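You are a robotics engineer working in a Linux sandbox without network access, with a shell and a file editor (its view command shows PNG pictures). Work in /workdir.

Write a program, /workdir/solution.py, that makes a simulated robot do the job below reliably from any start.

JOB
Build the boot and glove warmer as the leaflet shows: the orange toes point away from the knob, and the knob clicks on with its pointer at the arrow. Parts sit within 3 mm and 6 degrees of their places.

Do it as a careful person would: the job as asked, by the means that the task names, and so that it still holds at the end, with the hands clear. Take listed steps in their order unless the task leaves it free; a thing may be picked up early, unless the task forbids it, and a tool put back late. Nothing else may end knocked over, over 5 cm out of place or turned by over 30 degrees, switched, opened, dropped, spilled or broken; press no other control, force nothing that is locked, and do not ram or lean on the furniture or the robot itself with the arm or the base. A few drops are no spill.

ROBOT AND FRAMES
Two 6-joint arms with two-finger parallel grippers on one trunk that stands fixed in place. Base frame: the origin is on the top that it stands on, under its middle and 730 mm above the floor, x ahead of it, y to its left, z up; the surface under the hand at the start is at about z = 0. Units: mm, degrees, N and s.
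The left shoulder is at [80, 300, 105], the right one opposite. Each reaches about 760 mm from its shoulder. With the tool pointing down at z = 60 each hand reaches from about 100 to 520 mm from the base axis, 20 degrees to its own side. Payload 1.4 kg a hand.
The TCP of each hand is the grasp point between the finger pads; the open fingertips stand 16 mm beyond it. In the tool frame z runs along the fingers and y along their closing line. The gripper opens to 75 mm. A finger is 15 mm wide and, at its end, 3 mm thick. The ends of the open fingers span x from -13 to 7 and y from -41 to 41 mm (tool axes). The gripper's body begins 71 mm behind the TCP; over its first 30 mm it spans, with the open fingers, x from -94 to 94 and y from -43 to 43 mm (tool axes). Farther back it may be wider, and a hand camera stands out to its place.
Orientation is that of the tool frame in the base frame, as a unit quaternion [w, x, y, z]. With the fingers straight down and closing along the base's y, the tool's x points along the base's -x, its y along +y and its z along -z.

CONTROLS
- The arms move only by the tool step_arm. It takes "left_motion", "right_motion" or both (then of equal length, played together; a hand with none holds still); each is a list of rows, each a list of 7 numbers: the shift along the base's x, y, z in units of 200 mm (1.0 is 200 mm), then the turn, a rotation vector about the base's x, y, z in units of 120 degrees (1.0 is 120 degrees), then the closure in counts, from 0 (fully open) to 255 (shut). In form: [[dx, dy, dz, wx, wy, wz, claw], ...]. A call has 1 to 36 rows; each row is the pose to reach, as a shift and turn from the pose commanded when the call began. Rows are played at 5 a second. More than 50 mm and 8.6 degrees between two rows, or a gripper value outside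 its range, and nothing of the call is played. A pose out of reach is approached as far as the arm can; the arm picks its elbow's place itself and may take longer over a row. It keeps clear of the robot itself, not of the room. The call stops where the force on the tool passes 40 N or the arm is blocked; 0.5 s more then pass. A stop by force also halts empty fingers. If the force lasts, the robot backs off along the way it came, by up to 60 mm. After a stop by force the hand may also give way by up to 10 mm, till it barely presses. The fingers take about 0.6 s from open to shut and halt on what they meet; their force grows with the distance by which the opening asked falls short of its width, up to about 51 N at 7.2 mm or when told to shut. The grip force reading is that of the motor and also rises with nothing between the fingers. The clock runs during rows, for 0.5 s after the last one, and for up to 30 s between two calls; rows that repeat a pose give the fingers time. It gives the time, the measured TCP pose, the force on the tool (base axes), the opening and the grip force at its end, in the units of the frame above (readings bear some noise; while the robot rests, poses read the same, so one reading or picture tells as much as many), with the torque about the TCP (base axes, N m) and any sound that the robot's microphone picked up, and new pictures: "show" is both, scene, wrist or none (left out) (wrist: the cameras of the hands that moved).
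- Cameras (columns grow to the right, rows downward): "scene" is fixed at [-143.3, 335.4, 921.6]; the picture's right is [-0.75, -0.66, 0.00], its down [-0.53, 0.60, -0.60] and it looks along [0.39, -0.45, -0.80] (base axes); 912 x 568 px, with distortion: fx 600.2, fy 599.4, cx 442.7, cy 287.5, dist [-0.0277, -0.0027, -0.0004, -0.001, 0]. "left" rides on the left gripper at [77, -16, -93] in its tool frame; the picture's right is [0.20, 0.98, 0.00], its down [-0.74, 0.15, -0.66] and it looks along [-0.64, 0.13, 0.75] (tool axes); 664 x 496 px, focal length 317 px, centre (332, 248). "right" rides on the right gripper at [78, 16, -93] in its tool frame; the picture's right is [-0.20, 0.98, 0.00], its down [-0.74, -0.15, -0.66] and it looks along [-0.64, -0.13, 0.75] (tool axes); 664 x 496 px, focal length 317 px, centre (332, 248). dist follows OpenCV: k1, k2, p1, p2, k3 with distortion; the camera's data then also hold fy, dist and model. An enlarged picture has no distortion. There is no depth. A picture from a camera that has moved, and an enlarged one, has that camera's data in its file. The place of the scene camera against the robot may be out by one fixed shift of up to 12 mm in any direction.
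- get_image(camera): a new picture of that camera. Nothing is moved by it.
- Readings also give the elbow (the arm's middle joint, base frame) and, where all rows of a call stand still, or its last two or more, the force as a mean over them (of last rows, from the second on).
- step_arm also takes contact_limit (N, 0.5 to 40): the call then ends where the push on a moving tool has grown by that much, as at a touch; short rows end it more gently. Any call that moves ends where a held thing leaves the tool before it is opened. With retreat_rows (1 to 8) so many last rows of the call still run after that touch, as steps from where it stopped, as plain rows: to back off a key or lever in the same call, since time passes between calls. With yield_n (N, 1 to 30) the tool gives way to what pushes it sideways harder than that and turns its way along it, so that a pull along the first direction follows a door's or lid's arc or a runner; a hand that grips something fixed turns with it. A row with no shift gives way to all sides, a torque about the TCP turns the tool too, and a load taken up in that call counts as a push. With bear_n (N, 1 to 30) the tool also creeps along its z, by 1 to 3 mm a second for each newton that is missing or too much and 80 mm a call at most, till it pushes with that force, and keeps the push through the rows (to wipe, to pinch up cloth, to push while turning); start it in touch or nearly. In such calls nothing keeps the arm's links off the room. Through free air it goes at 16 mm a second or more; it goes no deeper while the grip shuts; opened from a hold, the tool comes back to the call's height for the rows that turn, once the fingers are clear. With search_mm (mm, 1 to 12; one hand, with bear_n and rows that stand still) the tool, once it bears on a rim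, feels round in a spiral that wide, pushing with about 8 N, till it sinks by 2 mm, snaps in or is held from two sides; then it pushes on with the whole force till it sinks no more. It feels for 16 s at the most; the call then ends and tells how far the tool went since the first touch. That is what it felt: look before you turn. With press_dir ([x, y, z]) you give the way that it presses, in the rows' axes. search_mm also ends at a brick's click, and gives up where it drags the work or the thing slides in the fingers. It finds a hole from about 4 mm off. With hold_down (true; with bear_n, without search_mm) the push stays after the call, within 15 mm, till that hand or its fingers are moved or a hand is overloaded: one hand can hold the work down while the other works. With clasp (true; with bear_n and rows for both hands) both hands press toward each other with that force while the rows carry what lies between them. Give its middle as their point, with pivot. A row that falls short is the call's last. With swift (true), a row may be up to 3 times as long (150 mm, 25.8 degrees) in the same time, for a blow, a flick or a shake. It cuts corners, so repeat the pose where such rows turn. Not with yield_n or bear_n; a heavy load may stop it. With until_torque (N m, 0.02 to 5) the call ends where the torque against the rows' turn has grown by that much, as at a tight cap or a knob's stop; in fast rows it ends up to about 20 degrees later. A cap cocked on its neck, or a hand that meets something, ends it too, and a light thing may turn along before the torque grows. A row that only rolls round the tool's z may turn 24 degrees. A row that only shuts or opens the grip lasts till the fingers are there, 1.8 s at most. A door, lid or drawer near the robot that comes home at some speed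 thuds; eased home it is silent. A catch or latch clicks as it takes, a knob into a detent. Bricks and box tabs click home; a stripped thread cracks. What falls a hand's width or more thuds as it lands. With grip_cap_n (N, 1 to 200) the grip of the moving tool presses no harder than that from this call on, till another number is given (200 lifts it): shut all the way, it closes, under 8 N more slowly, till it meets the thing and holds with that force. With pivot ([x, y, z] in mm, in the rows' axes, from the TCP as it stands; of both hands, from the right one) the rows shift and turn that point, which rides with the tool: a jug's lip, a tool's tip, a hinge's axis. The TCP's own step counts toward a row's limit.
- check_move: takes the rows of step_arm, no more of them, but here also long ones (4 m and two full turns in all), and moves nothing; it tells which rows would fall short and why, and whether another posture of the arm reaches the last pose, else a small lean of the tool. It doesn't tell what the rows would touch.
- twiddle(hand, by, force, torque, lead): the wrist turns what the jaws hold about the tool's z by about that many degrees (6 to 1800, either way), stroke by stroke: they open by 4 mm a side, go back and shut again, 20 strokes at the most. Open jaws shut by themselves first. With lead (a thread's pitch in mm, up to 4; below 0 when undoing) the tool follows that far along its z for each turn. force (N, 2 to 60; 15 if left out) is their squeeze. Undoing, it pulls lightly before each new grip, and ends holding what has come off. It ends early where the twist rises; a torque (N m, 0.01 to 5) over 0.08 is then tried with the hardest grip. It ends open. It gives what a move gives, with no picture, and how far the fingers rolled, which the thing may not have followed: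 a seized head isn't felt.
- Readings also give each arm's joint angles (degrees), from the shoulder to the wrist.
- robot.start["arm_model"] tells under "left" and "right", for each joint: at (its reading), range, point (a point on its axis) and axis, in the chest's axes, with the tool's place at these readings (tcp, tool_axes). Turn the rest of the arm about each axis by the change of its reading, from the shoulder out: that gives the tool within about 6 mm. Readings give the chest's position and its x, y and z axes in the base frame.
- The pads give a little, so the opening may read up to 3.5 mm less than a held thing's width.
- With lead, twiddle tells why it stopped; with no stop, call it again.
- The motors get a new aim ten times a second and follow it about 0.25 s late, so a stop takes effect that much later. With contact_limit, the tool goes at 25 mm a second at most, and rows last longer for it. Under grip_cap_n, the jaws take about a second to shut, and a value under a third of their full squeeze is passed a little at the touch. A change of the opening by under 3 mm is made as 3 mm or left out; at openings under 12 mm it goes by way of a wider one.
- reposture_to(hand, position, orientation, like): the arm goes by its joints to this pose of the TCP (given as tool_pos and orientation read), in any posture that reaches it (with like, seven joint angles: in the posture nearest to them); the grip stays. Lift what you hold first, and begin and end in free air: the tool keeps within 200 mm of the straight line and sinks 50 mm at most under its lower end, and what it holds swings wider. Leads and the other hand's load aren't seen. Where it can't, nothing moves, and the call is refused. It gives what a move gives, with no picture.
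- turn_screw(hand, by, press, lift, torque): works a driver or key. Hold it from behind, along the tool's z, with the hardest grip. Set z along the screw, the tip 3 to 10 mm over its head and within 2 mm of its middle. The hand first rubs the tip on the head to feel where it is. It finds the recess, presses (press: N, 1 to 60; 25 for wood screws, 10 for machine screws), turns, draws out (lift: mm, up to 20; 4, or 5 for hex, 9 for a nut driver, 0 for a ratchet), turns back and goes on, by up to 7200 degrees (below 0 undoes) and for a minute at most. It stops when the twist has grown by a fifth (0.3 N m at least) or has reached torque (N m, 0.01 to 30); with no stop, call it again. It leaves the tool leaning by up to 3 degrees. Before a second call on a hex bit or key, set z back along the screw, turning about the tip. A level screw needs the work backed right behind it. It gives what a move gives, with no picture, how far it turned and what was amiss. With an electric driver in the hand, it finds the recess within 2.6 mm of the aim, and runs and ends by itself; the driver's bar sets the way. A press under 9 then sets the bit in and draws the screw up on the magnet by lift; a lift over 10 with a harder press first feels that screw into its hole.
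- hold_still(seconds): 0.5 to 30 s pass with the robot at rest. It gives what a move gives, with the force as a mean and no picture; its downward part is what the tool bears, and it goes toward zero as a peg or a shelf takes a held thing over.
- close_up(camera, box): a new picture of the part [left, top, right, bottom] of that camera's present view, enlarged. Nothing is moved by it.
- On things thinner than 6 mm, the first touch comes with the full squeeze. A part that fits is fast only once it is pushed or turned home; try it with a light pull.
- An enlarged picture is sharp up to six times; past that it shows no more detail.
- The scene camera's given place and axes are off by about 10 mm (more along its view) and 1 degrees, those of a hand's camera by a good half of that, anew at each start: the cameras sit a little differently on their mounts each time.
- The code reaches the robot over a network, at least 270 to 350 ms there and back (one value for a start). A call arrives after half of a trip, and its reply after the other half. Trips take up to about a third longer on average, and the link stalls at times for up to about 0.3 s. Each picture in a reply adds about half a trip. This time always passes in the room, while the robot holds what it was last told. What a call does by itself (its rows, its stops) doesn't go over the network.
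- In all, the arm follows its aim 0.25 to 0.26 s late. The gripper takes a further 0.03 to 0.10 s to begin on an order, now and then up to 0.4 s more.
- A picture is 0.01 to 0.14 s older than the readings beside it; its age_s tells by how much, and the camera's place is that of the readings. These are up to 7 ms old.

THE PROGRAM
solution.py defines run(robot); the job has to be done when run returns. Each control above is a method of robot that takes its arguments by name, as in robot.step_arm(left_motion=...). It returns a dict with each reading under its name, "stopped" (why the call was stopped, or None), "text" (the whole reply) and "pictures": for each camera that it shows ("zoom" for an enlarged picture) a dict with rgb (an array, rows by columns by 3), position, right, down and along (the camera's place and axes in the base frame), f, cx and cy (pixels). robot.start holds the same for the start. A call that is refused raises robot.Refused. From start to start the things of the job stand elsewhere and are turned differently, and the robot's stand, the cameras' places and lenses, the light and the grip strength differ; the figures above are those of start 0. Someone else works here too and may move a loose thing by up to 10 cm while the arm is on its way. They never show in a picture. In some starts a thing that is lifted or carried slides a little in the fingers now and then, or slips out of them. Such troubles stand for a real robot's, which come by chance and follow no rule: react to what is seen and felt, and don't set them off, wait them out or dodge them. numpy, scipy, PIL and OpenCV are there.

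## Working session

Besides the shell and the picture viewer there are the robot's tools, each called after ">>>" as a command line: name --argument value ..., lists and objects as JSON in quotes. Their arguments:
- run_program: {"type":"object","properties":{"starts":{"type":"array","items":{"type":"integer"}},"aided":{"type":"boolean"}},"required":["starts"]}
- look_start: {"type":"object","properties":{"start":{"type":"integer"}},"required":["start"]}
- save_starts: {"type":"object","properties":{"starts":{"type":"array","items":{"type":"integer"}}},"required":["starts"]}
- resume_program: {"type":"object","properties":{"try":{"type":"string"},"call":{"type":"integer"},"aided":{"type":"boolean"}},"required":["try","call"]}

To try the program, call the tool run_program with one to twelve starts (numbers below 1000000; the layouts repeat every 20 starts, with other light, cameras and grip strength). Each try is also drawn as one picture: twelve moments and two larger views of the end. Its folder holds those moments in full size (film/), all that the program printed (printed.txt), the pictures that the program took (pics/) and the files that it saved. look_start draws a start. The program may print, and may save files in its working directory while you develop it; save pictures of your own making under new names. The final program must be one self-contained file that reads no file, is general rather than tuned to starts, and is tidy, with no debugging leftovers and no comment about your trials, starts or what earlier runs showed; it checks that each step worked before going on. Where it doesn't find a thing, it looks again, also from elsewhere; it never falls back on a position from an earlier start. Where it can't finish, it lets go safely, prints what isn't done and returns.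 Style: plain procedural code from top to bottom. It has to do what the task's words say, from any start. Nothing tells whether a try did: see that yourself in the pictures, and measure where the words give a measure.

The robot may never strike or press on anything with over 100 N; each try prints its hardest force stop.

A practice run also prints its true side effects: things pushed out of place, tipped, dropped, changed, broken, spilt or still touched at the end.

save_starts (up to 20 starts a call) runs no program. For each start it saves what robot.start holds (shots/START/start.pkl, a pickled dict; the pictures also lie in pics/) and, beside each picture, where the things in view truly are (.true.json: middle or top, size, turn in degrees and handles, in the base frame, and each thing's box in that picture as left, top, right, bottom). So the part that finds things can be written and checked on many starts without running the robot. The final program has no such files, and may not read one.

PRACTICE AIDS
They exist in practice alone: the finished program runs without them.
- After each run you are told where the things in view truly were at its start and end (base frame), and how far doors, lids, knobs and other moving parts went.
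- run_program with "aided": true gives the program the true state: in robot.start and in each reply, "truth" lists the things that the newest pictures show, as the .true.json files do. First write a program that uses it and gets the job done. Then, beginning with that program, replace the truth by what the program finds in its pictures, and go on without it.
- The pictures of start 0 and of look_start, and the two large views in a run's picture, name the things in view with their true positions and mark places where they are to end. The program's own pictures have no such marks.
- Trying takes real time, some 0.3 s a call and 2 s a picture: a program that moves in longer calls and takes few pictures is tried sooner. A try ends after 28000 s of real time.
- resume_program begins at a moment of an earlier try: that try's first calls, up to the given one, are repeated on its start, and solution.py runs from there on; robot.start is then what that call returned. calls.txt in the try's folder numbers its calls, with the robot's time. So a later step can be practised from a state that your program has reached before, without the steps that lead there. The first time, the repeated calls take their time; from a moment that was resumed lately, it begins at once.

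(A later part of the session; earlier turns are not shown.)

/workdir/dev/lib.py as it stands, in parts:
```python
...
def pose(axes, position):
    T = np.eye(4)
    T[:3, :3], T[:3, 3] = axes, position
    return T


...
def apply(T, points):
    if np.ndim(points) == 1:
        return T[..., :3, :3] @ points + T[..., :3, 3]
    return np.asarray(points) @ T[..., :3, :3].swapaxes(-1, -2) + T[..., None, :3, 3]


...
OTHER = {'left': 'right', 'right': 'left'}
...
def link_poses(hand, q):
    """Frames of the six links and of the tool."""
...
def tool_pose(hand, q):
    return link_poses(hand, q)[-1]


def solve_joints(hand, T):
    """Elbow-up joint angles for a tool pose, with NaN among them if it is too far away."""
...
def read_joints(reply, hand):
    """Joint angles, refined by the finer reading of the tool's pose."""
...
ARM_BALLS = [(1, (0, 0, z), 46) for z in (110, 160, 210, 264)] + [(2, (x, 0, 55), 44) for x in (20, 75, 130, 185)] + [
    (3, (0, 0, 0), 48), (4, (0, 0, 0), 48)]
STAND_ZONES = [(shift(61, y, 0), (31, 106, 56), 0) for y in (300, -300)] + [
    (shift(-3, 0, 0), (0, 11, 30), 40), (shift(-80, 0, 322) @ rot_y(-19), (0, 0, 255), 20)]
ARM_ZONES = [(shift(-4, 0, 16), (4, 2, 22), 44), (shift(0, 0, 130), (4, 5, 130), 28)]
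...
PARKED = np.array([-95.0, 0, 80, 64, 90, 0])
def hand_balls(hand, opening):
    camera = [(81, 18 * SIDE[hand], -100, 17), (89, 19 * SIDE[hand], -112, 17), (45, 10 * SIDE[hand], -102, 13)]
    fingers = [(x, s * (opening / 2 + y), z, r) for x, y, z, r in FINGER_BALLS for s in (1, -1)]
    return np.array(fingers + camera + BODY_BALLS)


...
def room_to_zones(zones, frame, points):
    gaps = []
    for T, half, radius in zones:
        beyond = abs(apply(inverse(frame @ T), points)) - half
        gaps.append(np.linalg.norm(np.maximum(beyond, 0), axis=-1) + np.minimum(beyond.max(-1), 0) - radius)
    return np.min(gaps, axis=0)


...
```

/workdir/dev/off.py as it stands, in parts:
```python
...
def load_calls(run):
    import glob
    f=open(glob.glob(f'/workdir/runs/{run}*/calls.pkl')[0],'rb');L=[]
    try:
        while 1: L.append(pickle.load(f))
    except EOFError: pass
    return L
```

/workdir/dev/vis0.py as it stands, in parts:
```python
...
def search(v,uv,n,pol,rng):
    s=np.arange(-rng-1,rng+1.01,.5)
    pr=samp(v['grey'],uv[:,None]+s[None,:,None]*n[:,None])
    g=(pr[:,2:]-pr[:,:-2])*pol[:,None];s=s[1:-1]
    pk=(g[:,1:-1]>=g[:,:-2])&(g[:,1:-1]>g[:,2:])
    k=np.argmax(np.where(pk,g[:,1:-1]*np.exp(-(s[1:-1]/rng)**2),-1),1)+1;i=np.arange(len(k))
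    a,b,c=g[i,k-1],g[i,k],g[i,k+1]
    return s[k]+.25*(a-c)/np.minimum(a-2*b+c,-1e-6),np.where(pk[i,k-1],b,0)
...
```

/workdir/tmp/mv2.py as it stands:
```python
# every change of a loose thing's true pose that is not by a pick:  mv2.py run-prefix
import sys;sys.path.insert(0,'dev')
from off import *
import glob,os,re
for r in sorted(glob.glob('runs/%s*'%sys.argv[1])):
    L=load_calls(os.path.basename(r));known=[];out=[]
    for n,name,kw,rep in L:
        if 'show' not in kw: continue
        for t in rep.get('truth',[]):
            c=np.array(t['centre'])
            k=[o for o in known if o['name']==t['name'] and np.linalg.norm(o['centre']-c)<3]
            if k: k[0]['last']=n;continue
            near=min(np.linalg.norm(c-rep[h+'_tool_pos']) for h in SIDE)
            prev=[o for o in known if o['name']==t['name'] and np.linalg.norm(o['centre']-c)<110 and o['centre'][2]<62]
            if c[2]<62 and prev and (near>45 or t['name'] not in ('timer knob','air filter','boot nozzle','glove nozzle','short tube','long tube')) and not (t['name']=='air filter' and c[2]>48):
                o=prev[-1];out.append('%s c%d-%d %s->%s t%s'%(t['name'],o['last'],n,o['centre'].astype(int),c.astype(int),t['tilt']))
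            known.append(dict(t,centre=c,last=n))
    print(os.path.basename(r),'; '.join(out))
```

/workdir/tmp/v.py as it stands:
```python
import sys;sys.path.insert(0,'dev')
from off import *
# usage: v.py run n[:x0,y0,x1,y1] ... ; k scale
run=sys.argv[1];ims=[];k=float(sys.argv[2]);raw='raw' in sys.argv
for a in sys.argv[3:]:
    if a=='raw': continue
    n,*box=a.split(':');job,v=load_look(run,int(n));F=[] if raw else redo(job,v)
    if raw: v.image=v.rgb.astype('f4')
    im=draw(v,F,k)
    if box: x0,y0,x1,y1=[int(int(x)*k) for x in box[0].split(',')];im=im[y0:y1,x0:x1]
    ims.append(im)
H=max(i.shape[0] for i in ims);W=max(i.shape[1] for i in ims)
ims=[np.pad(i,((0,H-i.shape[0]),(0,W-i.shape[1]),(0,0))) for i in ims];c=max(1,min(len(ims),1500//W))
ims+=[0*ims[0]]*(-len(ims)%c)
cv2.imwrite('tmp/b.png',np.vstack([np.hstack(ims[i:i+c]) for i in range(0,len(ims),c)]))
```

>>> run_program --starts '[92,112,89,87,76,88,78,83]' --aided true

```text
start 92: the program ran to its end; ended at 833 s after 473 calls; force stops 0; side effects: none; picture: runs/020_start92/film.png
truly, at the start (base frame, mm): short tube middle [261.0, 126.0, 44.0], turned 31.0 degrees; short tube middle [156.0, 64.0, 44.0], turned -172.0 degrees; short tube middle [385.0, -581.0, 44.0], turned -166.0 degrees; short tube middle [287.0, -526.0, 44.0], turned 110.0 degrees; boot nozzle middle [393.0, -110.0, 28.0], turned 77.0 degrees; glove nozzle middle [53.0, 151.0, 32.0], turned 88.0 degrees; long tube middle [433.0, -281.0, 59.0], turned -13.0 degrees; boot nozzle middle [51.0, -461.0, 28.0], turned 72.0 degrees; glove nozzle middle [172.0, -459.0, 32.0], turned -48.0 degrees; air filter middle [99.0, -75.0, 36.0], turned 5.0 degrees; timer knob middle [136.0, -375.0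, 9.0], turned 156.0 degrees; work glove box middle [400.0, 395.0, 40.0], turned -92.0 degrees; leaflet middle [590.0, -329.0, 133.0], turned -85.0 degrees; warmer base middle [255.0, -200.0, 39.0], turned -90.0 degrees; flower pot middle [680.0, 420.0, 60.0], turned -90.0 degrees; filter rest middle [99.0, -75.0, 9.0], turned 5.0 degrees
truly, at the end (base frame, mm): short tube middle [219.0, -103.0, 104.0], turned 15.0 degrees; short tube middle [297.0, -146.0, 104.0], turned 143.0 degrees; short tube middle [219.0, -297.0, 104.0], turned -121.0 degrees; short tube middle [297.0, -255.0, 104.0], turned 171.0 degrees; long tube middle [297.0, -146.0, 189.0], turned -142.0 degrees; boot nozzle middle [313.0, -255.0, 258.0], turned -90.0 degrees; glove nozzle middle [220.0, -298.0, 162.0], turned -32.0 degrees; long tube middle [298.0, -255.0, 189.0], turned -43.0 degrees; boot nozzle middle [312.0, -146.0, 258.0], turned -90.0 degrees; glove nozzle middle [220.0, -104.0, 162.0], turned 72.0 degrees; air filter middle [251.0, -200.0, 51.0], turned 90.0 degrees; timer knob middle [209.0, -200.0, 69.0], turned -91.0 degrees; snow boot box middle [400.0, -795.0, 60.0], turned -88.0 degrees
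The warmer is built.
done 12 calls 473 looks 132 real 1276 s cpu 80

start 112: the program ran to its end; ended at 772 s after 417 calls; force stops 0; side effects: none; picture: runs/020_start112/film.png
truly, at the start (base frame, mm): short tube middle [261.0, 126.0, 44.0], turned 31.0 degrees; short tube middle [156.0, 64.0, 44.0], turned -172.0 degrees; short tube middle [385.0, -581.0, 44.0], turned -166.0 degrees; short tube middle [287.0, -526.0, 44.0], turned 110.0 degrees; boot nozzle middle [393.0, -110.0, 28.0], turned 77.0 degrees; glove nozzle middle [53.0, 151.0, 32.0], turned 88.0 degrees; long tube middle [433.0, -281.0, 59.0], turned -13.0 degrees; boot nozzle middle [51.0, -461.0, 28.0], turned 72.0 degrees; glove nozzle middle [172.0, -459.0, 32.0], turned -48.0 degrees; air filter middle [99.0, -75.0, 36.0], turned 5.0 degrees; timer knob middle [136.0, -375.0, 9.0], turned 156.0 degrees; work glove box middle [400.0, 395.0, 40.0], turned -92.0 degrees; leaflet middle [590.0, -329.0, 133.0], turned -85.0 degrees; warmer base middle [255.0, -200.0, 39.0], turned -90.0 degrees; flower pot middle [680.0, 420.0, 60.0], turned -90.0 degrees; filter rest middle [99.0, -75.0, 9.0], turned 5.0 degrees
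truly, at the end (base frame, mm): short tube middle [297.0, -145.0, 104.0], turned 1.0 degrees; short tube middle [220.0, -297.0, 104.0], turned -106.0 degrees; short tube middle [297.0, -255.0, 104.0], turned 175.0 degrees; long tube middle [297.0, -146.0, 189.0], turned -142.0 degrees; boot nozzle middle [313.0, -254.0, 258.0], turned -90.0 degrees; long tube middle [298.0, -255.0, 189.0], turned -44.0 degrees; boot nozzle middle [313.0, -146.0, 258.0], turned -90.0 degrees; air filter middle [251.0, -200.0, 51.0], turned 90.0 degrees; snow boot box middle [400.0, -795.0, 60.0], turned -88.0 degrees
The warmer is built.
done 12 calls 417 looks 130 real 1240 s cpu 78

start 89: the program ran to its end; ended at 376 s after 196 calls; force stops 0; side effects: none; picture: runs/020_start89/film.png
truly, at the start (base frame, mm): short tube middle [294.0, 239.0, 44.0], turned -127.0 degrees; short tube middle [319.0, 350.0, 44.0], turned 145.0 degrees; short tube middle [152.0, -318.0, 44.0], turned 53.0 degrees; short tube middle [95.0, -80.0, 44.0], turned -131.0 degrees; long tube middle [428.0, -36.0, 59.0], turned -179.0 degrees; boot nozzle middle [10.0, 180.0, 28.0], turned 68.0 degrees; glove nozzle middle [396.0, 84.0, 32.0], turned -164.0 degrees; long tube middle [142.0, -445.0, 59.0], turned 135.0 degrees; boot nozzle middle [260.0, -474.0, 28.0], turned 82.0 degrees; glove nozzle middle [354.0, -526.0, 32.0], turned 106.0 degrees; air filter middle [229.0, 89.0, 36.0], turned -35.0 degrees; timer knob middle [369.0, -432.0, 9.0], turned 42.0 degrees; work glove box middle [400.0, 495.0, 40.0], turned -92.0 degrees; warmer base middle [255.0, -100.0, 39.0], turned -90.0 degrees; filter rest middle [229.0, 89.0, 9.0], turned -35.0 degrees; leaflet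 middle [578.0, 25.0, 133.0], turned -88.0 degrees
truly, at the end (base frame, mm): short tube middle [294.0, 239.0, 44.0], turned -127.0 degrees; short tube middle [319.0, 350.0, 44.0], turned 145.0 degrees; short tube middle [152.0, -318.0, 44.0], turned 53.0 degrees; short tube middle [95.0, -80.0, 44.0], turned -131.0 degrees; long tube middle [428.0, -36.0, 59.0], turned -179.0 degrees; boot nozzle middle [10.0, 180.0, 28.0], turned 68.0 degrees; glove nozzle middle [396.0, 84.0, 32.0], turned -164.0 degrees; long tube middle [142.0, -445.0, 59.0], turned 135.0 degrees; glove nozzle middle [354.0, -526.0, 32.0], turned 106.0 degrees; air filter middle [229.0, 89.0, 36.0], turned -35.0 degrees; snow boot box middle [400.0, -695.0, 60.0], turned -88.0 degrees
filter: no hand can take a boot nozzle
filter: no hand can take a boot nozzle
filter: no hand can take a boot nozzle
filter: no hand can take a boot nozzle
filter: no hand can take a boot nozzle
filter: no hand can take a boot nozzle
filter: no hand can take a boot nozzle
filter: no hand can take a boot nozzle
filter: no hand can take a boot nozzle
Stopped: a filter could not be fitted
Not fitted: 1 x filter, 1 x knob, 4 x short tube, 2 x glove nozzle, 2 x long tube, 2 x boot nozzle
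done 0 calls 196 looks 23 real 483 s cpu 80

start 87: the program ran to its end; ended at 742 s after 401 calls; force stops 0; side effects: none; picture: runs/020_start87/film.png
truly, at the start (base frame, mm): short tube middle [401.0, 366.0, 44.0], turned -60.0 degrees; short tube middle [54.0, 148.0, 44.0], turned -10.0 degrees; short tube middle [330.0, -141.0, 44.0], turned 152.0 degrees; short tube middle [208.0, -102.0, 44.0], turned 124.0 degrees; long tube middle [268.0, 629.0, 59.0], turned 82.0 degrees; boot nozzle middle [191.0, 511.0, 28.0], turned 97.0 degrees; glove nozzle middle [43.0, 473.0, 32.0], turned -108.0 degrees; long tube middle [219.0, 18.0, 59.0], turned 65.0 degrees; boot nozzle middle [194.0, -228.0, 28.0], turned 7.0 degrees; glove nozzle middle [296.0, -71.0, 32.0], turned -84.0 degrees; air filter middle [260.0, 369.0, 36.0], turned -1.0 degrees; timer knob middle [368.0, 25.0, 9.0], turned 128.0 degrees; filter rest middle [260.0, 369.0, 9.0], turned -1.0 degrees; snow boot box middle [337.0, -402.0, 60.0], turned -95.0 degrees; warmer base middle [205.0, 200.0, 39.0], turned -90.0 degrees; leaflet middle [513.0, 76.0, 133.0], turned -93.0 degrees
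truly, at the end (base frame, mm): short tube middle [247.0, 145.0, 104.0], turned -119.0 degrees; short tube middle [169.0, 103.0, 104.0], turned -25.0 degrees; short tube middle [169.0, 297.0, 104.0], turned -103.0 degrees; short tube middle [247.0, 255.0, 104.0], turned -176.0 degrees; long tube middle [248.0, 144.0, 189.0], turned -23.0 degrees; boot nozzle middle [263.0, 255.0, 258.0], turned -90.0 degrees; glove nozzle middle [170.0, 298.0, 162.0], turned -138.0 degrees; long tube middle [248.0, 255.0, 189.0], turned 81.0 degrees; boot nozzle middle [263.0, 144.0, 258.0], turned -90.0 degrees; glove nozzle middle [169.0, 104.0, 162.0], turned -54.0 degrees; air filter middle [201.0, 200.0, 51.0], turned -90.0 degrees; timer knob middle [159.0, 200.0, 69.0], turned -91.0 degrees; work glove box middle [350.0, 795.0, 40.0], turned -92.0 degrees; filter rest middle [259.0, 369.0, 9.0], turned -1.0 degrees
The warmer is built.
done 12 calls 401 looks 123 real 1173 s cpu 60

start 76: the program ran to its end; ended at 743 s after 413 calls; force stops 0; side effects: none; picture: runs/020_start76/film.png
truly, at the start (base frame, mm): short tube middle [105.0, 88.0, 44.0], turned -52.0 degrees; short tube middle [334.0, 224.0, 44.0], turned -65.0 degrees; short tube middle [212.0, -445.0, 44.0], turned -72.0 degrees; short tube middle [460.0, -489.0, 44.0], turned -166.0 degrees; long tube middle [224.0, 124.0, 59.0], turned 81.0 degrees; boot nozzle middle [63.0, -123.0, 28.0], turned 25.0 degrees; glove nozzle middle [389.0, -166.0, 32.0], turned 145.0 degrees; long tube middle [314.0, -404.0, 59.0], turned 133.0 degrees; boot nozzle middle [355.0, -544.0, 28.0], turned 86.0 degrees; glove nozzle middle [395.0, -256.0, 32.0], turned 5.0 degrees; air filter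 middle [249.0, -26.0, 36.0], turned 9.0 degrees; timer knob middle [179.0, -587.0, 9.0], turned 21.0 degrees; work glove box middle [400.0, 395.0, 40.0], turned -92.0 degrees; snow boot box middle [400.0, -795.0, 60.0], turned -88.0 degrees; flower pot middle [680.0, 420.0, 60.0], turned -90.0 degrees; filter rest middle [249.0, -26.0, 9.0], turned 9.0 degrees
truly, at the end (base frame, mm): short tube middle [297.0, -144.0, 104.0], turned -111.0 degrees; short tube middle [219.0, -297.0, 104.0], turned 170.0 degrees; short tube middle [297.0, -255.0, 104.0], turned 0.0 degrees; short tube middle [219.0, -103.0, 104.0], turned -46.0 degrees; long tube middle [297.0, -145.0, 189.0], turned 41.0 degrees; boot nozzle middle [312.0, -145.0, 258.0], turned -90.0 degrees; glove nozzle middle [218.0, -297.0, 162.0], turned 115.0 degrees; long tube middle [297.0, -254.0, 189.0], turned 148.0 degrees; boot nozzle middle [313.0, -254.0, 258.0], turned -90.0 degrees; glove nozzle middle [219.0, -103.0, 162.0], turned -39.0 degrees; air filter middle [252.0, -199.0, 51.0], turned 90.0 degrees; timer knob middle [209.0, -200.0, 69.0], turned -90.0 degrees; snow boot box middle [400.0, -795.0, 60.0], turned -88.0 degrees
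short tube: a pose is out of the left arm's reach
The warmer is built.
done 12 calls 413 looks 121 real 1191 s cpu 64

start 88: the program ran to its end; ended at 813 s after 443 calls; force stops 0; side effects: none; picture: runs/020_start88/film.png
truly, at the start (base frame, mm): short tube middle [300.0, 98.0, 44.0], turned -155.0 degrees; short tube middle [414.0, 119.0, 44.0], turned 69.0 degrees; short tube middle [430.0, -365.0, 44.0], turned 92.0 degrees; short tube middle [448.0, -254.0, 44.0], turned 54.0 degrees; long tube middle [265.0, 198.0, 59.0], turned -31.0 degrees; boot nozzle middle [84.0, -113.0, 28.0], turned -177.0 degrees; glove nozzle middle [161.0, 43.0, 32.0], turned -108.0 degrees; long tube middle [302.0, -479.0, 59.0], turned -146.0 degrees; boot nozzle middle [214.0, -374.0, 28.0], turned 87.0 degrees; glove nozzle middle [459.0, -483.0, 32.0], turned 137.0 degrees; air filter middle [259.0, -15.0, 36.0], turned 9.0 degrees; timer knob middle [86.0, -462.0, 9.0], turned 70.0 degrees; work glove box middle [400.0, 395.0, 40.0], turned -92.0 degrees; flower pot middle [680.0, 420.0, 60.0], turned -90.0 degrees; snow boot box middle [400.0, -795.0, 60.0], turned -88.0 degrees; filter rest middle [259.0, -15.0, 9.0], turned 9.0 degrees
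truly, at the end (base frame, mm): short tube middle [219.0, -103.0, 104.0], turned 173.0 degrees; short tube middle [297.0, -145.0, 104.0], turned 18.0 degrees; short tube middle [297.0, -255.0, 104.0], turned 110.0 degrees; short tube middle [219.0, -297.0, 104.0], turned -7.0 degrees; long tube middle [297.0, -254.0, 189.0], turned -76.0 degrees; boot nozzle middle [312.0, -254.0, 258.0], turned -91.0 degrees; glove nozzle middle [218.0, -297.0, 162.0], turned -168.0 degrees; long tube middle [297.0, -145.0, 189.0], turned -86.0 degrees; boot nozzle middle [312.0, -145.0, 258.0], turned -91.0 degrees; glove nozzle middle [219.0, -103.0, 162.0], turned -148.0 degrees; air filter middle [252.0, -201.0, 52.0], turned -90.0 degrees; timer knob middle [209.0, -200.0, 69.0], turned -94.0 degrees; snow boot box middle [400.0, -795.0, 60.0], turned -88.0 degrees
The warmer is built.
done 12 calls 443 looks 125 real 1218 s cpu 76

start 78: the program ran to its end; ended at 718 s after 397 calls; force stops 0; side effects: none; picture: runs/020_start78/film.png
truly, at the start (base frame, mm): short tube middle [191.0, 149.0, 44.0], turned -44.0 degrees; short tube middle [414.0, 31.0, 44.0], turned 165.0 degrees; short tube middle [158.0, -561.0, 44.0], turned -65.0 degrees; short tube middle [113.0, -676.0, 44.0], turned -85.0 degrees; long tube middle [208.0, 6.0, 59.0], turned 164.0 degrees; boot nozzle middle [107.0, 92.0, 28.0], turned -23.0 degrees; glove nozzle middle [325.0, -104.0, 32.0], turned 150.0 degrees; long tube middle [12.0, -432.0, 59.0], turned 142.0 degrees; boot nozzle middle [336.0, -352.0, 28.0], turned -170.0 degrees; glove nozzle middle [165.0, -433.0, 32.0], turned 13.0 degrees; air filter middle [51.0, -109.0, 36.0], turned 4.0 degrees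; timer knob middle [340.0, -538.0, 9.0], turned 84.0 degrees; work glove box middle [350.0, 345.0, 40.0], turned -92.0 degrees; leaflet middle [506.0, -374.0, 133.0], turned -89.0 degrees; warmer base middle [205.0, -250.0, 39.0], turned -90.0 degrees; flower pot middle [630.0, 370.0, 60.0], turned -90.0 degrees
truly, at the end (base frame, mm): short tube middle [169.0, -347.0, 104.0], turned -164.0 degrees; short tube middle [169.0, -153.0, 104.0], turned 120.0 degrees; short tube middle [247.0, -195.0, 104.0], turned 41.0 degrees; short tube middle [248.0, -305.0, 104.0], turned 20.0 degrees; long tube middle [248.0, -194.0, 189.0], turned 134.0 degrees; boot nozzle middle [263.0, -195.0, 258.0], turned -91.0 degrees; glove nozzle middle [169.0, -153.0, 162.0], turned 131.0 degrees; boot nozzle middle [263.0, -305.0, 258.0], turned -90.0 degrees; glove nozzle middle [170.0, -347.0, 162.0], turned 118.0 degrees; air filter middle [201.0, -250.0, 51.0], turned 90.0 degrees; timer knob middle [159.0, -250.0, 69.0], turned -93.0 degrees; snow boot box middle [350.0, -845.0, 60.0], turned -88.0 degrees
The warmer is built.
done 12 calls 397 looks 117 real 1114 s cpu 63

start 83: the program ran to its end; ended at 1405 s after 646 calls; force stops 0; side effects: none; picture: runs/020_start83/film.png
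truly, at the start (base frame, mm): short tube middle [350.0, -448.0, 44.0], turned -160.0 degrees; short tube middle [342.0, -280.0, 44.0], turned -111.0 degrees; short tube middle [340.0, -535.0, 44.0], turned 26.0 degrees; short tube middle [119.0, -566.0, 44.0], turned 6.0 degrees; long tube middle [367.0, -127.0, 59.0], turned -10.0 degrees; boot nozzle middle [35.0, -106.0, 28.0], turned -148.0 degrees; glove nozzle middle [93.0, -22.0, 32.0], turned 91.0 degrees; long tube middle [191.0, -708.0, 59.0], turned -167.0 degrees; boot nozzle middle [103.0, -759.0, 28.0], turned -2.0 degrees; glove nozzle middle [242.0, -554.0, 32.0], turned -132.0 degrees; air filter middle [275.0, -151.0, 36.0], turned -1.0 degrees; timer knob middle [281.0, -669.0, 9.0], turned 72.0 degrees; work glove box middle [350.0, 245.0, 40.0], turned -92.0 degrees; leaflet middle [545.0, -276.0, 133.0], turned -91.0 degrees; warmer base middle [205.0, -350.0, 39.0], turned -90.0 degrees; filter rest middle [275.0, -151.0, 9.0], turned -1.0 degrees
truly, at the end (base frame, mm): short tube middle [246.0, -295.0, 104.0], turned -126.0 degrees; short tube middle [169.0, -447.0, 104.0], turned 26.0 degrees; short tube middle [248.0, -405.0, 104.0], turned 51.0 degrees; long tube middle [248.0, -405.0, 189.0], turned -73.0 degrees; glove nozzle middle [169.0, -254.0, 162.0], turned 167.0 degrees; long tube middle [246.0, -295.0, 189.0], turned -92.0 degrees; boot nozzle middle [261.0, -295.0, 258.0], turned -90.0 degrees; glove nozzle middle [169.0, -447.0, 162.0], turned -72.0 degrees; warmer base middle [205.0, -350.0, 39.0], turned -90.0 degrees
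boot nozzle: the boot nozzle slipped out of the fingers
boot nozzle: no hand can take a boot nozzle
Stopped: not found: boot nozzle
Not fitted: 1 x boot nozzle
done 11 calls 646 looks 180 real 1721 s cpu 114
```

```bash
cd /workdir; python3 tmp/odd.py 020 | cut -c1-900; grep -c "" src/f_task.py; grep -n "CRAMPED" src/f_task.py | head -3
```

```text
start112 | look*1 ; PICK c61 knob right at [ 131 -375 64] tilt 0 $29 TIGHT-16 ; c103:filter 8→32.4 ; c332:long 8→14.0 ; c333:long 12→-1.1 | done 12 calls 417 looks 130 real 1240 s 
start76 | c49:filter 8→28.1 ; TROUBLE c197 a pose is out of the left arm's reach | done 12 calls 413 looks 121 real 1191 s 
start78 | c51:filter 8→31.6 ; SEATED knob [0.2, 0.1, 1.4, -0.1, 0.3, -3.0] ; look*1 ; rePICK c211 glove left at [319 -51 0] tilt 42 $11 | done 12 calls 397 looks 117 real 1114 s 
start83 | look*2 ; c54:filter 8→33.3 ; look*1 ; c274:glove 8→1.2 ; c381:boot 10→2.3 ; c382:boot 16→1.3 ; TROUBLE c431 the boot nozzle slipped out of the fingers ; look*12 ; TROUBLE c479 no hand can take a boot nozzle ; look*40 | done 11 calls 646 looks 180 real 1721 s 
start87 | look*1 ; c80:knob 8→8.5 ; c81:knob 12→3.4 | done 12 calls 401 looks 123 real 1173 s 
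start88 | look*2 ; c64:filter 8→32.2 ; c96:knob 8→8.8 ; c97:knob 12→3.4 ; SEATED knob [0.1, 0.1, 0.9, -0.1, 0.3, -4.4] ; look*1 | done 12 calls 443 looks 125 real 1218 s 
start89 | look*3 ; TROUBLE c52 no hand can take a boot nozzle ; look*1 ; TROUBLE c71 no hand can take a boot nozzle ; look*1 ; TROUBLE c88 no hand can take a boot nozzle ; look*1 ; TROUBLE c105 no hand can take a boot nozzle ; look*1 ; TROUBLE c122 no hand can take a boot nozzle ; look*1 ; TROUBLE c139 no hand can take a boot nozzle ; look*1 ; TROUBLE c156 no hand can take a boot nozzle ; look*1 ; TROUBLE c173 no hand can take a boot nozzle ; look*1 ; TROUBLE c194 no hand can take a boot nozzle | done 0 calls 196 looks 23 real 483 s cpu
start92 | look*3 ; PICK c79 knob right at [ 132 -375 425] tilt 0 $31 TIGHT-16 | done 12 calls 473 looks 132 real 1276 s 
509
43:CRAMPED = [(3, 0), (0, 0), (0.5, 8), (0.5, -8), (1.5, 16), (1.5, -16)]
151:        plan = min((best_pick(job, things, ahead, margin, skew) for margin, skew in CRAMPED), key=lambda option: option.cost)
```

```bash
cd /workdir && grep "THING boot\|THING base" runs/020_start89/trace.txt; grep check_move runs/020_start89/trace.txt | head -14 | cut -c1-190; awk '/slipped/{c=1} c==1' runs/020_start83/trace.txt | grep -v "^  c\|^   base" | head -30 | cut -c1-170; python3 tmp/mv2.py 020_start83
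```

```text
THING base [ 266.5 -100.8  360.1] 
THING boot nozzle [ 287.7 -481.   172.1] 
THING boot nozzle [ 33.9 175.5 158.2] ?
  c39 check_move right hand would fall short: row 32, 33 (row 32: the arm would meet the robot's body; short by 7.0 mm and 0.0 degrees; no clear posture reaches the last pose from here)
  c40 check_move right hand would fall short: row 23, 24, 25, 26, 27, 28, 29, 30, 31, 32, 33 (row 23: the arm would meet the robot's body; short by 19.0 mm and 3.0 degrees; no clear posture 
  c41 check_move right hand would fall short: row 22, 23, 24, 25, 26, 27, 28, 29, 30, 31, 32, 33 (row 22: the arm would meet the robot's body; short by 5.0 mm and 1.0 degrees; no clear postu
  c42 check_move right hand would fall short: row 32, 33 (row 32: the arm would meet the robot's body; short by 10.0 mm and 0.0 degrees; no clear posture reaches the last pose from here)
  c43 check_move right hand would fall short: row 32, 33 (row 32: the arm would meet the robot's body; short by 4.0 mm and 0.0 degrees; no clear posture reaches the last pose from here)
  c46 check_move left hand would fall short: row 21, 22, 23, 24, 25, 26, 27, 28, 29, 30, 31, 32, 33 (row 21: the arm would meet the robot's body; short by 16.0 mm and 2.0 degrees; no clear p
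  c47 check_move left hand would fall short: row 21, 22, 23, 24, 25, 26, 27, 28, 29, 30, 31, 32, 33 (row 21: the arm would meet the robot's body; short by 24.0 mm and 3.0 degrees; no clear p
  c48 check_move right hand would fall short: row 19, 22, 23, 24, 25, 26, 27, 28, 29, 30, 31, 32, 33 (row 19: joint 4 at its end (1 is at the shoulder); short by 81.0 mm and 260.0 degrees; n
  c49 check_move left hand would fall short: row 18, 22, 23, 24, 25, 26, 27, 28, 29, 30, 31, 32, 33 (row 18: joint 4 at its end (1 is at the shoulder); short by 82.0 mm and 244.0 degrees; no
  c50 check_move left hand would fall short: row 23, 24, 25, 26, 27, 28, 29, 30, 31, 32, 33 (row 23: the arm would meet the robot's body; short by 22.0 mm and 4.0 degrees; no clear posture r
  c51 check_move left hand would fall short: row 24, 25, 26, 27, 28, 29, 30, 31, 32, 33 (row 24: the arm would meet the robot's body; short by 33.0 mm and 6.0 degrees; no clear posture reach
  c52 check_move left hand would fall short: row 21, 22, 23, 24, 25, 26, 27, 28, 29, 30, 31, 32, 33 (row 21: the arm would meet the robot's body; short by 56.0 mm and 7.0 degrees; no clear p
  c60 check_move right hand would fall short: row 32, 33 (row 32: the arm would meet the robot's body; short by 16.0 mm and 0.0 degrees; no clear posture reaches the last pose from here)
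  c61 check_move right hand would fall short: row 19, 32, 33 (row 19: joint 4 at its end (1 is at the shoulder); short by 76.0 mm and 256.0 degrees; no clear posture reaches the last pose fr
TROUBLE c431 the boot nozzle slipped out of the fingers
LOOK_AT c431 [336. -75.  25.] missing {'boot nozzle': 1}
 LOOK 129 0.6s seen ['ba'] shares 0.79/286 play [ 0.03  0.01  0.01 -0.   -0.08  0.  ] unsure []
LOOK_AT c438 [390. -39.  25.] missing {'boot nozzle': 1}
 LOOK 130 0.2s seen [] shares  play [0. 0. 0. 0. 0. 0.] unsure []
LOOK_AT c444 [ 102. -795.   25.] missing {'boot nozzle': 1}
 LOOK 131 0.2s seen [] shares  play [0. 0. 0. 0. 0. 0.] unsure []
LOOK_AT c448 [291.   0.  25.] missing {'boot nozzle': 1}
 LOOK 132 0.5s seen ['ba'] shares 0.68/239 play [-0.04 -0.03 -0.    0.05  0.05  0.01] unsure []
LOOK_AT c452 [354. 519.  25.] missing {'boot nozzle': 1}
 LOOK 133 0.4s seen [] shares  play [0. 0. 0. 0. 0. 0.] unsure []
LOOK_AT c455 [399. 798.  25.] missing {'boot nozzle': 1}
 LOOK 134 0.2s seen [] shares  play [0. 0. 0. 0. 0. 0.] unsure []
LOOK_AT c457 [423. 423.  25.] missing {'boot nozzle': 1}
 LOOK 135 0.2s seen [] shares  play [0. 0. 0. 0. 0. 0.] unsure []
LOOK_AT c460 [ 27. -81.  25.] missing {'boot nozzle': 1}
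 LOOK 136 0.4s seen ['ba'] shares 0.67/233 play [-0.09 -0.02  0.    0.01  0.07  0.02] unsure []
LOOK_AT c463 [ -9. 450.  25.] missing {'boot nozzle': 1}
 LOOK 137 0.2s seen [] shares  play [0. 0. 0. 0. 0. 0.] unsure []
LOOK_AT c467 [537. 417.  25.] missing {'boot nozzle': 1}
 LOOK 138 0.2s seen [] shares  play [0. 0. 0. 0. 0. 0.] unsure []
LOOK_AT c470 [342.  72.  25.] missing {'boot nozzle': 1}
 LOOK 139 1.3s seen [] shares 0.76/50 0.55/37 0.76/50 0.55/37 0.48/33 0.50/32 0.44/32 play [-0.   -0.05 -0.04 -0.07 -0.04 -0.02] unsure ['boot nozzle']
LOOK_AT c475 [ 627.6 -123.9   26.4] missing {'boot nozzle': 1}
 LOOK 140 0.2s seen ['bo'] shares 0.99/84 play [ 0.07  0.01 -0.02 -0.14 -0.06 -0.01] unsure []
CHOOSE_PICK c479 boot nozzle
TROUBLE c479 no hand can take a boot nozzle
LOOK_AT c479 [ 477. -120.   25.] missing {'boot nozzle': 1}
 LOOK 141 0.5s seen [] shares  play [0. 0. 0. 0. 0. 0.] unsure []
LOOK_AT c487 [ 540. -168.   25.] missing {'boot nozzle': 1}
020_start83 short tube c3-3 [ 350 -448   44]->[ 340 -535   44] t0; timer knob c83-89 [103  81  17]->[103  82   9] t0; boot nozzle c353-359 [174  14  37]->[175  13  28] t0; boot nozzle c411-417 [164  19  36]->[164  19  28] t0
```

```bash
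cd /workdir && cat > tmp/z1.py <<'EOF'
# model zone gap at the boundary reported by check_move in ordinary runs
import sys;sys.path.insert(0,'dev')
from off import *
import re
def zone_gaps(hand,q,opening,other_q=PARKED):
    balls=hand_balls(hand,opening);links=link_poses(hand,q[None])
    c=np.concatenate([apply(links[-1],balls[:,:3])]+[apply(links[l],[at]) for l,at,_ in ARM_BALLS],axis=1)[0];r=np.r_[balls[:,3],[b[2] for b in ARM_BALLS]]
    names=[str(tuple(b.astype(int).tolist())) for b in balls]+[str(b) for b in ARM_BALLS];out=[]
    for i,z in enumerate(STAND_ZONES):
        g=room_to_zones([z],np.eye(4),c)-r;out.append((g.min(),'stand%d'%i,names[g.argmin()]))
    for i,z in enumerate(ARM_ZONES):
        g=room_to_zones([z],links[1][0],c[:len(balls)])-r[:len(balls)];out.append((g.min(),'own%d'%i,names[g.argmin()]))
        g=room_to_zones([z],link_poses(OTHER[hand],other_q)[1],c)-r;out.append((g.min(),'oth%d'%i,names[g.argmin()]))
    return sorted(out)
if __name__=='__main__':
  for run in sys.argv[1:]:
    seen=[]
    for n,name,kw,r in load_calls(run):
        if name=='step_arm': last=r;continue
        hand=list(kw)[0].split('_')[0];rows=np.array(kw[hand+'_motion']);now=tool_pose(hand,read_joints(last,hand))
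        m=re.search(r"row (\d+): the arm would meet.*?short by ([\d.]+)",r['text'])
        if not m: continue
        k=int(m.group(1))-1;d=np.linalg.norm(rows[k,:3]-rows[k-1,:3])*200;row=rows[k]+(rows[k-1]-rows[k])*min(1,float(m.group(2))/d)
        T=pose(Rotation.from_rotvec(row[3:6]*120,degrees=True).as_matrix()@now[:3,:3],now[:3,3]+200*row[:3]);q=solve_joints(hand,T)
        if any(abs(q-s).max()<3 for s in seen): continue
        seen.append(q);op=75*(1-row[6]/255);g=zone_gaps(hand,q,op);g2=zone_gaps(hand,q,last[hand+'_grip_width'])
        if len(seen)<22: print(n,hand[0],k+1,q.round().astype(int),'%.1f %s %s'%g[0],'| %.1f %s %s'%g[1],'| op %.0f now %.0f: %.1f'%(op,last[hand+'_grip_width'],g2[0][0]))
EOF
python3 tmp/z1.py 020_start89 019_start92; python3 - <<'EOF'
import sys;sys.path.insert(0,'dev')
from off import *
L=load_calls('020_start83')
for n,name,kw,r in L:
    if n in (431,): print(r['text'][:150])
    if n in (430,479,475): print(n,[(t['centre'],t['tilt']) for t in r.get('truth',[]) if t['name'] in('boot nozzle',)])
EOF
grep -B4 "slipped" runs/020_start83/trace.txt | cut -c1-150; python3 tmp/v.py 020_start83 1 139 140 raw
```

```text
39 r 32 [ 93  49  47  77  66 -64] 9.5 stand0 (3, -39, 11, 6) | 32.1 oth0 (-45, -50, -55, 17) | op 75 now 75: 9.5
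40 r 23 [ 96  -8  91  61  88 -59] -0.4 stand3 (-82, 53, -58, 14) | 111.8 stand1 (1, (0, 0, 110), 46) | op 75 now 75: -0.3
42 r 32 [ 93  36  70  56  65 -60] 9.2 stand0 (3, -39, 11, 6) | 37.4 oth0 (-45, -50, -55, 17) | op 75 now 75: 9.2
43 r 32 [ 89  42  62  65  55 -65] 6.9 stand0 (4, -41, -4, 6) | 29.4 oth0 (-45, -50, -55, 17) | op 75 now 75: 6.9
46 l 21 [ 99 -15  95  60  90  76] 1.0 stand3 (3, 39, 11, 6) | 109.0 stand0 (1, (0, 0, 110), 46) | op 75 now 75: 1.0
50 l 23 [ 98 -15 100  63  90  72] -1.1 stand3 (2, -46, -27, 9) | 109.1 stand0 (1, (0, 0, 110), 46) | op 75 now 75: -1.1
51 l 24 [ 96 -17 103  64  89  71] -3.0 stand3 (4, -41, -4, 6) | 108.3 stand0 (1, (0, 0, 110), 46) | op 75 now 75: -3.0
52 l 21 [ 98 -16  95  61  90  81] 0.4 stand3 (3, 39, 11, 6) | 108.8 stand0 (1, (0, 0, 110), 46) | op 75 now 75: 0.4
60 r 32 [ 85  44  55  85  88 106] 3.9 stand0 (3, 39, 11, 6) | 50.6 oth0 (1, 54, -53, 12) | op 75 now 75: 4.0
62 r 32 [ 86  34  71  70  91 107] 4.7 stand0 (3, 39, 11, 6) | 56.8 oth0 (1, 54, -53, 12) | op 75 now 75: 4.7
63 r 32 [ 90  39  62  80 102 110] 5.3 stand0 (3, 39, 11, 6) | 52.6 oth0 (1, 54, -53, 12) | op 75 now 75: 5.3
64 r 32 [ 81  40  65  76  76 102] 4.0 stand0 (3, 39, 11, 6) | 54.6 oth0 (1, 54, -53, 12) | op 75 now 75: 4.0
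66 r 32 [ 84  33  75  66  85 105] 4.8 stand0 (3, 39, 11, 6) | 59.1 oth0 (1, 54, -53, 12) | op 75 now 75: 4.8
79 r 22 [100 -13  93  61  90 -58] 2.4 stand3 (-82, 53, -58, 14) | 110.1 stand1 (1, (0, 0, 110), 46) | op 75 now 75: 2.4
84 l 24 [ 93 -15 104  65  88  66] -1.5 stand3 (4, -41, -4, 6) | 102.6 stand2 (3, 39, 11, 6) | op 75 now 75: -1.5
104 l 25 [ 89 -13 106  67  87  60] 1.0 stand3 (3, -39, 11, 6) | 93.5 stand2 (3, 39, 11, 6) | op 75 now 75: 1.0
155 r 32 [ 88  38  65  76  97 108] 4.1 stand0 (3, 39, 11, 6) | 51.5 oth0 (1, 54, -53, 12) | op 75 now 75: 4.1
64 r 31 [-55 -28 140  65  91  23] 0.9 stand1 (3, -39, 11, 6) | 15.3 own0 (81, 18, -100, 17) | op 75 now 75: 0.9
65 r 31 [-59 -29 139  66  91  33] 1.6 stand1 (-10, -39, 7, 6) | 14.9 own0 (1, -54, -53, 12) | op 75 now 75: 1.6
66 r 31 [-54 -34 142  64  94  31] 2.4 stand1 (4, -41, -4, 6) | 12.0 own0 (1, -54, -53, 12) | op 75 now 75: 2.4
67 r 31 [-55 -34 141  65  95  38] 3.2 stand1 (-10, -39, 7, 6) | 7.2 own0 (1, -54, -53, 12) | op 75 now 75: 3.2
68 r 31 [-52 -34 142  64  94  25] 1.7 stand1 (3, -39, 11, 6) | 14.0 own0 (81, 18, -100, 17) | op 75 now 75: 1.7
69 r 31 [-58 -21 138  66  90  20] 0.2 stand1 (3, -39, 11, 6) | 17.1 own0 (81, 18, -100, 17) | op 75 now 75: 0.2
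70 r 31 [-29 -31 141  67  91 -42] -1.6 own0 (1, 54, -53, 12) | 12.6 own1 (1, 54, -53, 12) | op 75 now 75: -1.6
71 r 31 [-56 -34 142  65  95  44] 2.7 own0 (1, -54, -53, 12) | 3.2 stand1 (-10, -39, 7, 6) | op 75 now 75: 2.7
72 r 31 [-49 -40 144  63  98  36] 4.6 stand1 (4, -41, -4, 6) | 5.7 own0 (1, -54, -53, 12) | op 75 now 75: 4.6
73 r 31 [-56 -14 136  67  89  14] -2.3 stand1 (4, -41, -4, 6) | 8.9 own0 (81, 18, -100, 17) | op 75 now 75: -2.3
74 r 31 [-57  -7 134  69  88  13] -1.8 stand1 (4, -41, -4, 6) | 14.2 own0 (81, 18, -100, 17) | op 75 now 75: -1.8
77 r 31 [-57 -28 140  65  91  27] 1.8 stand1 (3, -39, 11, 6) | 19.4 own0 (1, -54, -53, 12) | op 75 now 75: 1.8
80 r 31 [-61 -29 140  66  91  38] 1.1 stand1 (-10, -39, 7, 6) | 9.8 own0 (1, -54, -53, 12) | op 75 now 75: 1.1
86 r 31 [-31 -30 142  66  91 -37] -2.8 own0 (1, 54, -53, 12) | 11.5 own1 (1, 54, -53, 12) | op 75 now 75: -2.8
132 r 32 [-27 -25 142  66  94 -33] -2.3 own0 (1, 54, -53, 12) | 12.3 own1 (1, 54, -53, 12) | op 75 now 75: -2.3
137 r 32 [-60 -29 144  64  91  33] 5.6 own0 (1, -37, -53, 12) | 6.6 stand1 (-32, -25, -24, 13) | op 40 now 40: 5.6
430 [([333.0, -17.0, 212.0], 60), ([261.0, -295.0, 258.0], 0)]
t: 787.2
left_tool_pos: [28.0, 656.4, 248.3]
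left_orientation: [-0.207, 0.702, -0.641, -0.231]
left_ft_force: [0.1, 0.6, -0.9]
left_moment: [0.01, 0.0
475 [([614.0, -109.0, 29.0], 177), ([261.0, -295.0, 258.0], 0)]
479 [([614.0, -109.0, 29.0], 177), ([261.0, -295.0, 258.0], 0)]
  (0.0s)
PUSH_HOME c429 boot nozzle [ 42. -55. 230.]
  c430 t785.8 r n9 [303.5 -66.3 287. ] part [125.2 283.6 268.8] F [2.1 2.5 3.2] w 41.8   
  c431 t787.2 r n18 [306.1 -70.5 289.4] part [127.7 278.8 271.2] F [ 0.1  0.5 -0.2] w 0.0  stopped in row 1 (right hand): the held thing left the tool
TROUBLE c431 the boot nozzle slipped out of the fingers
```

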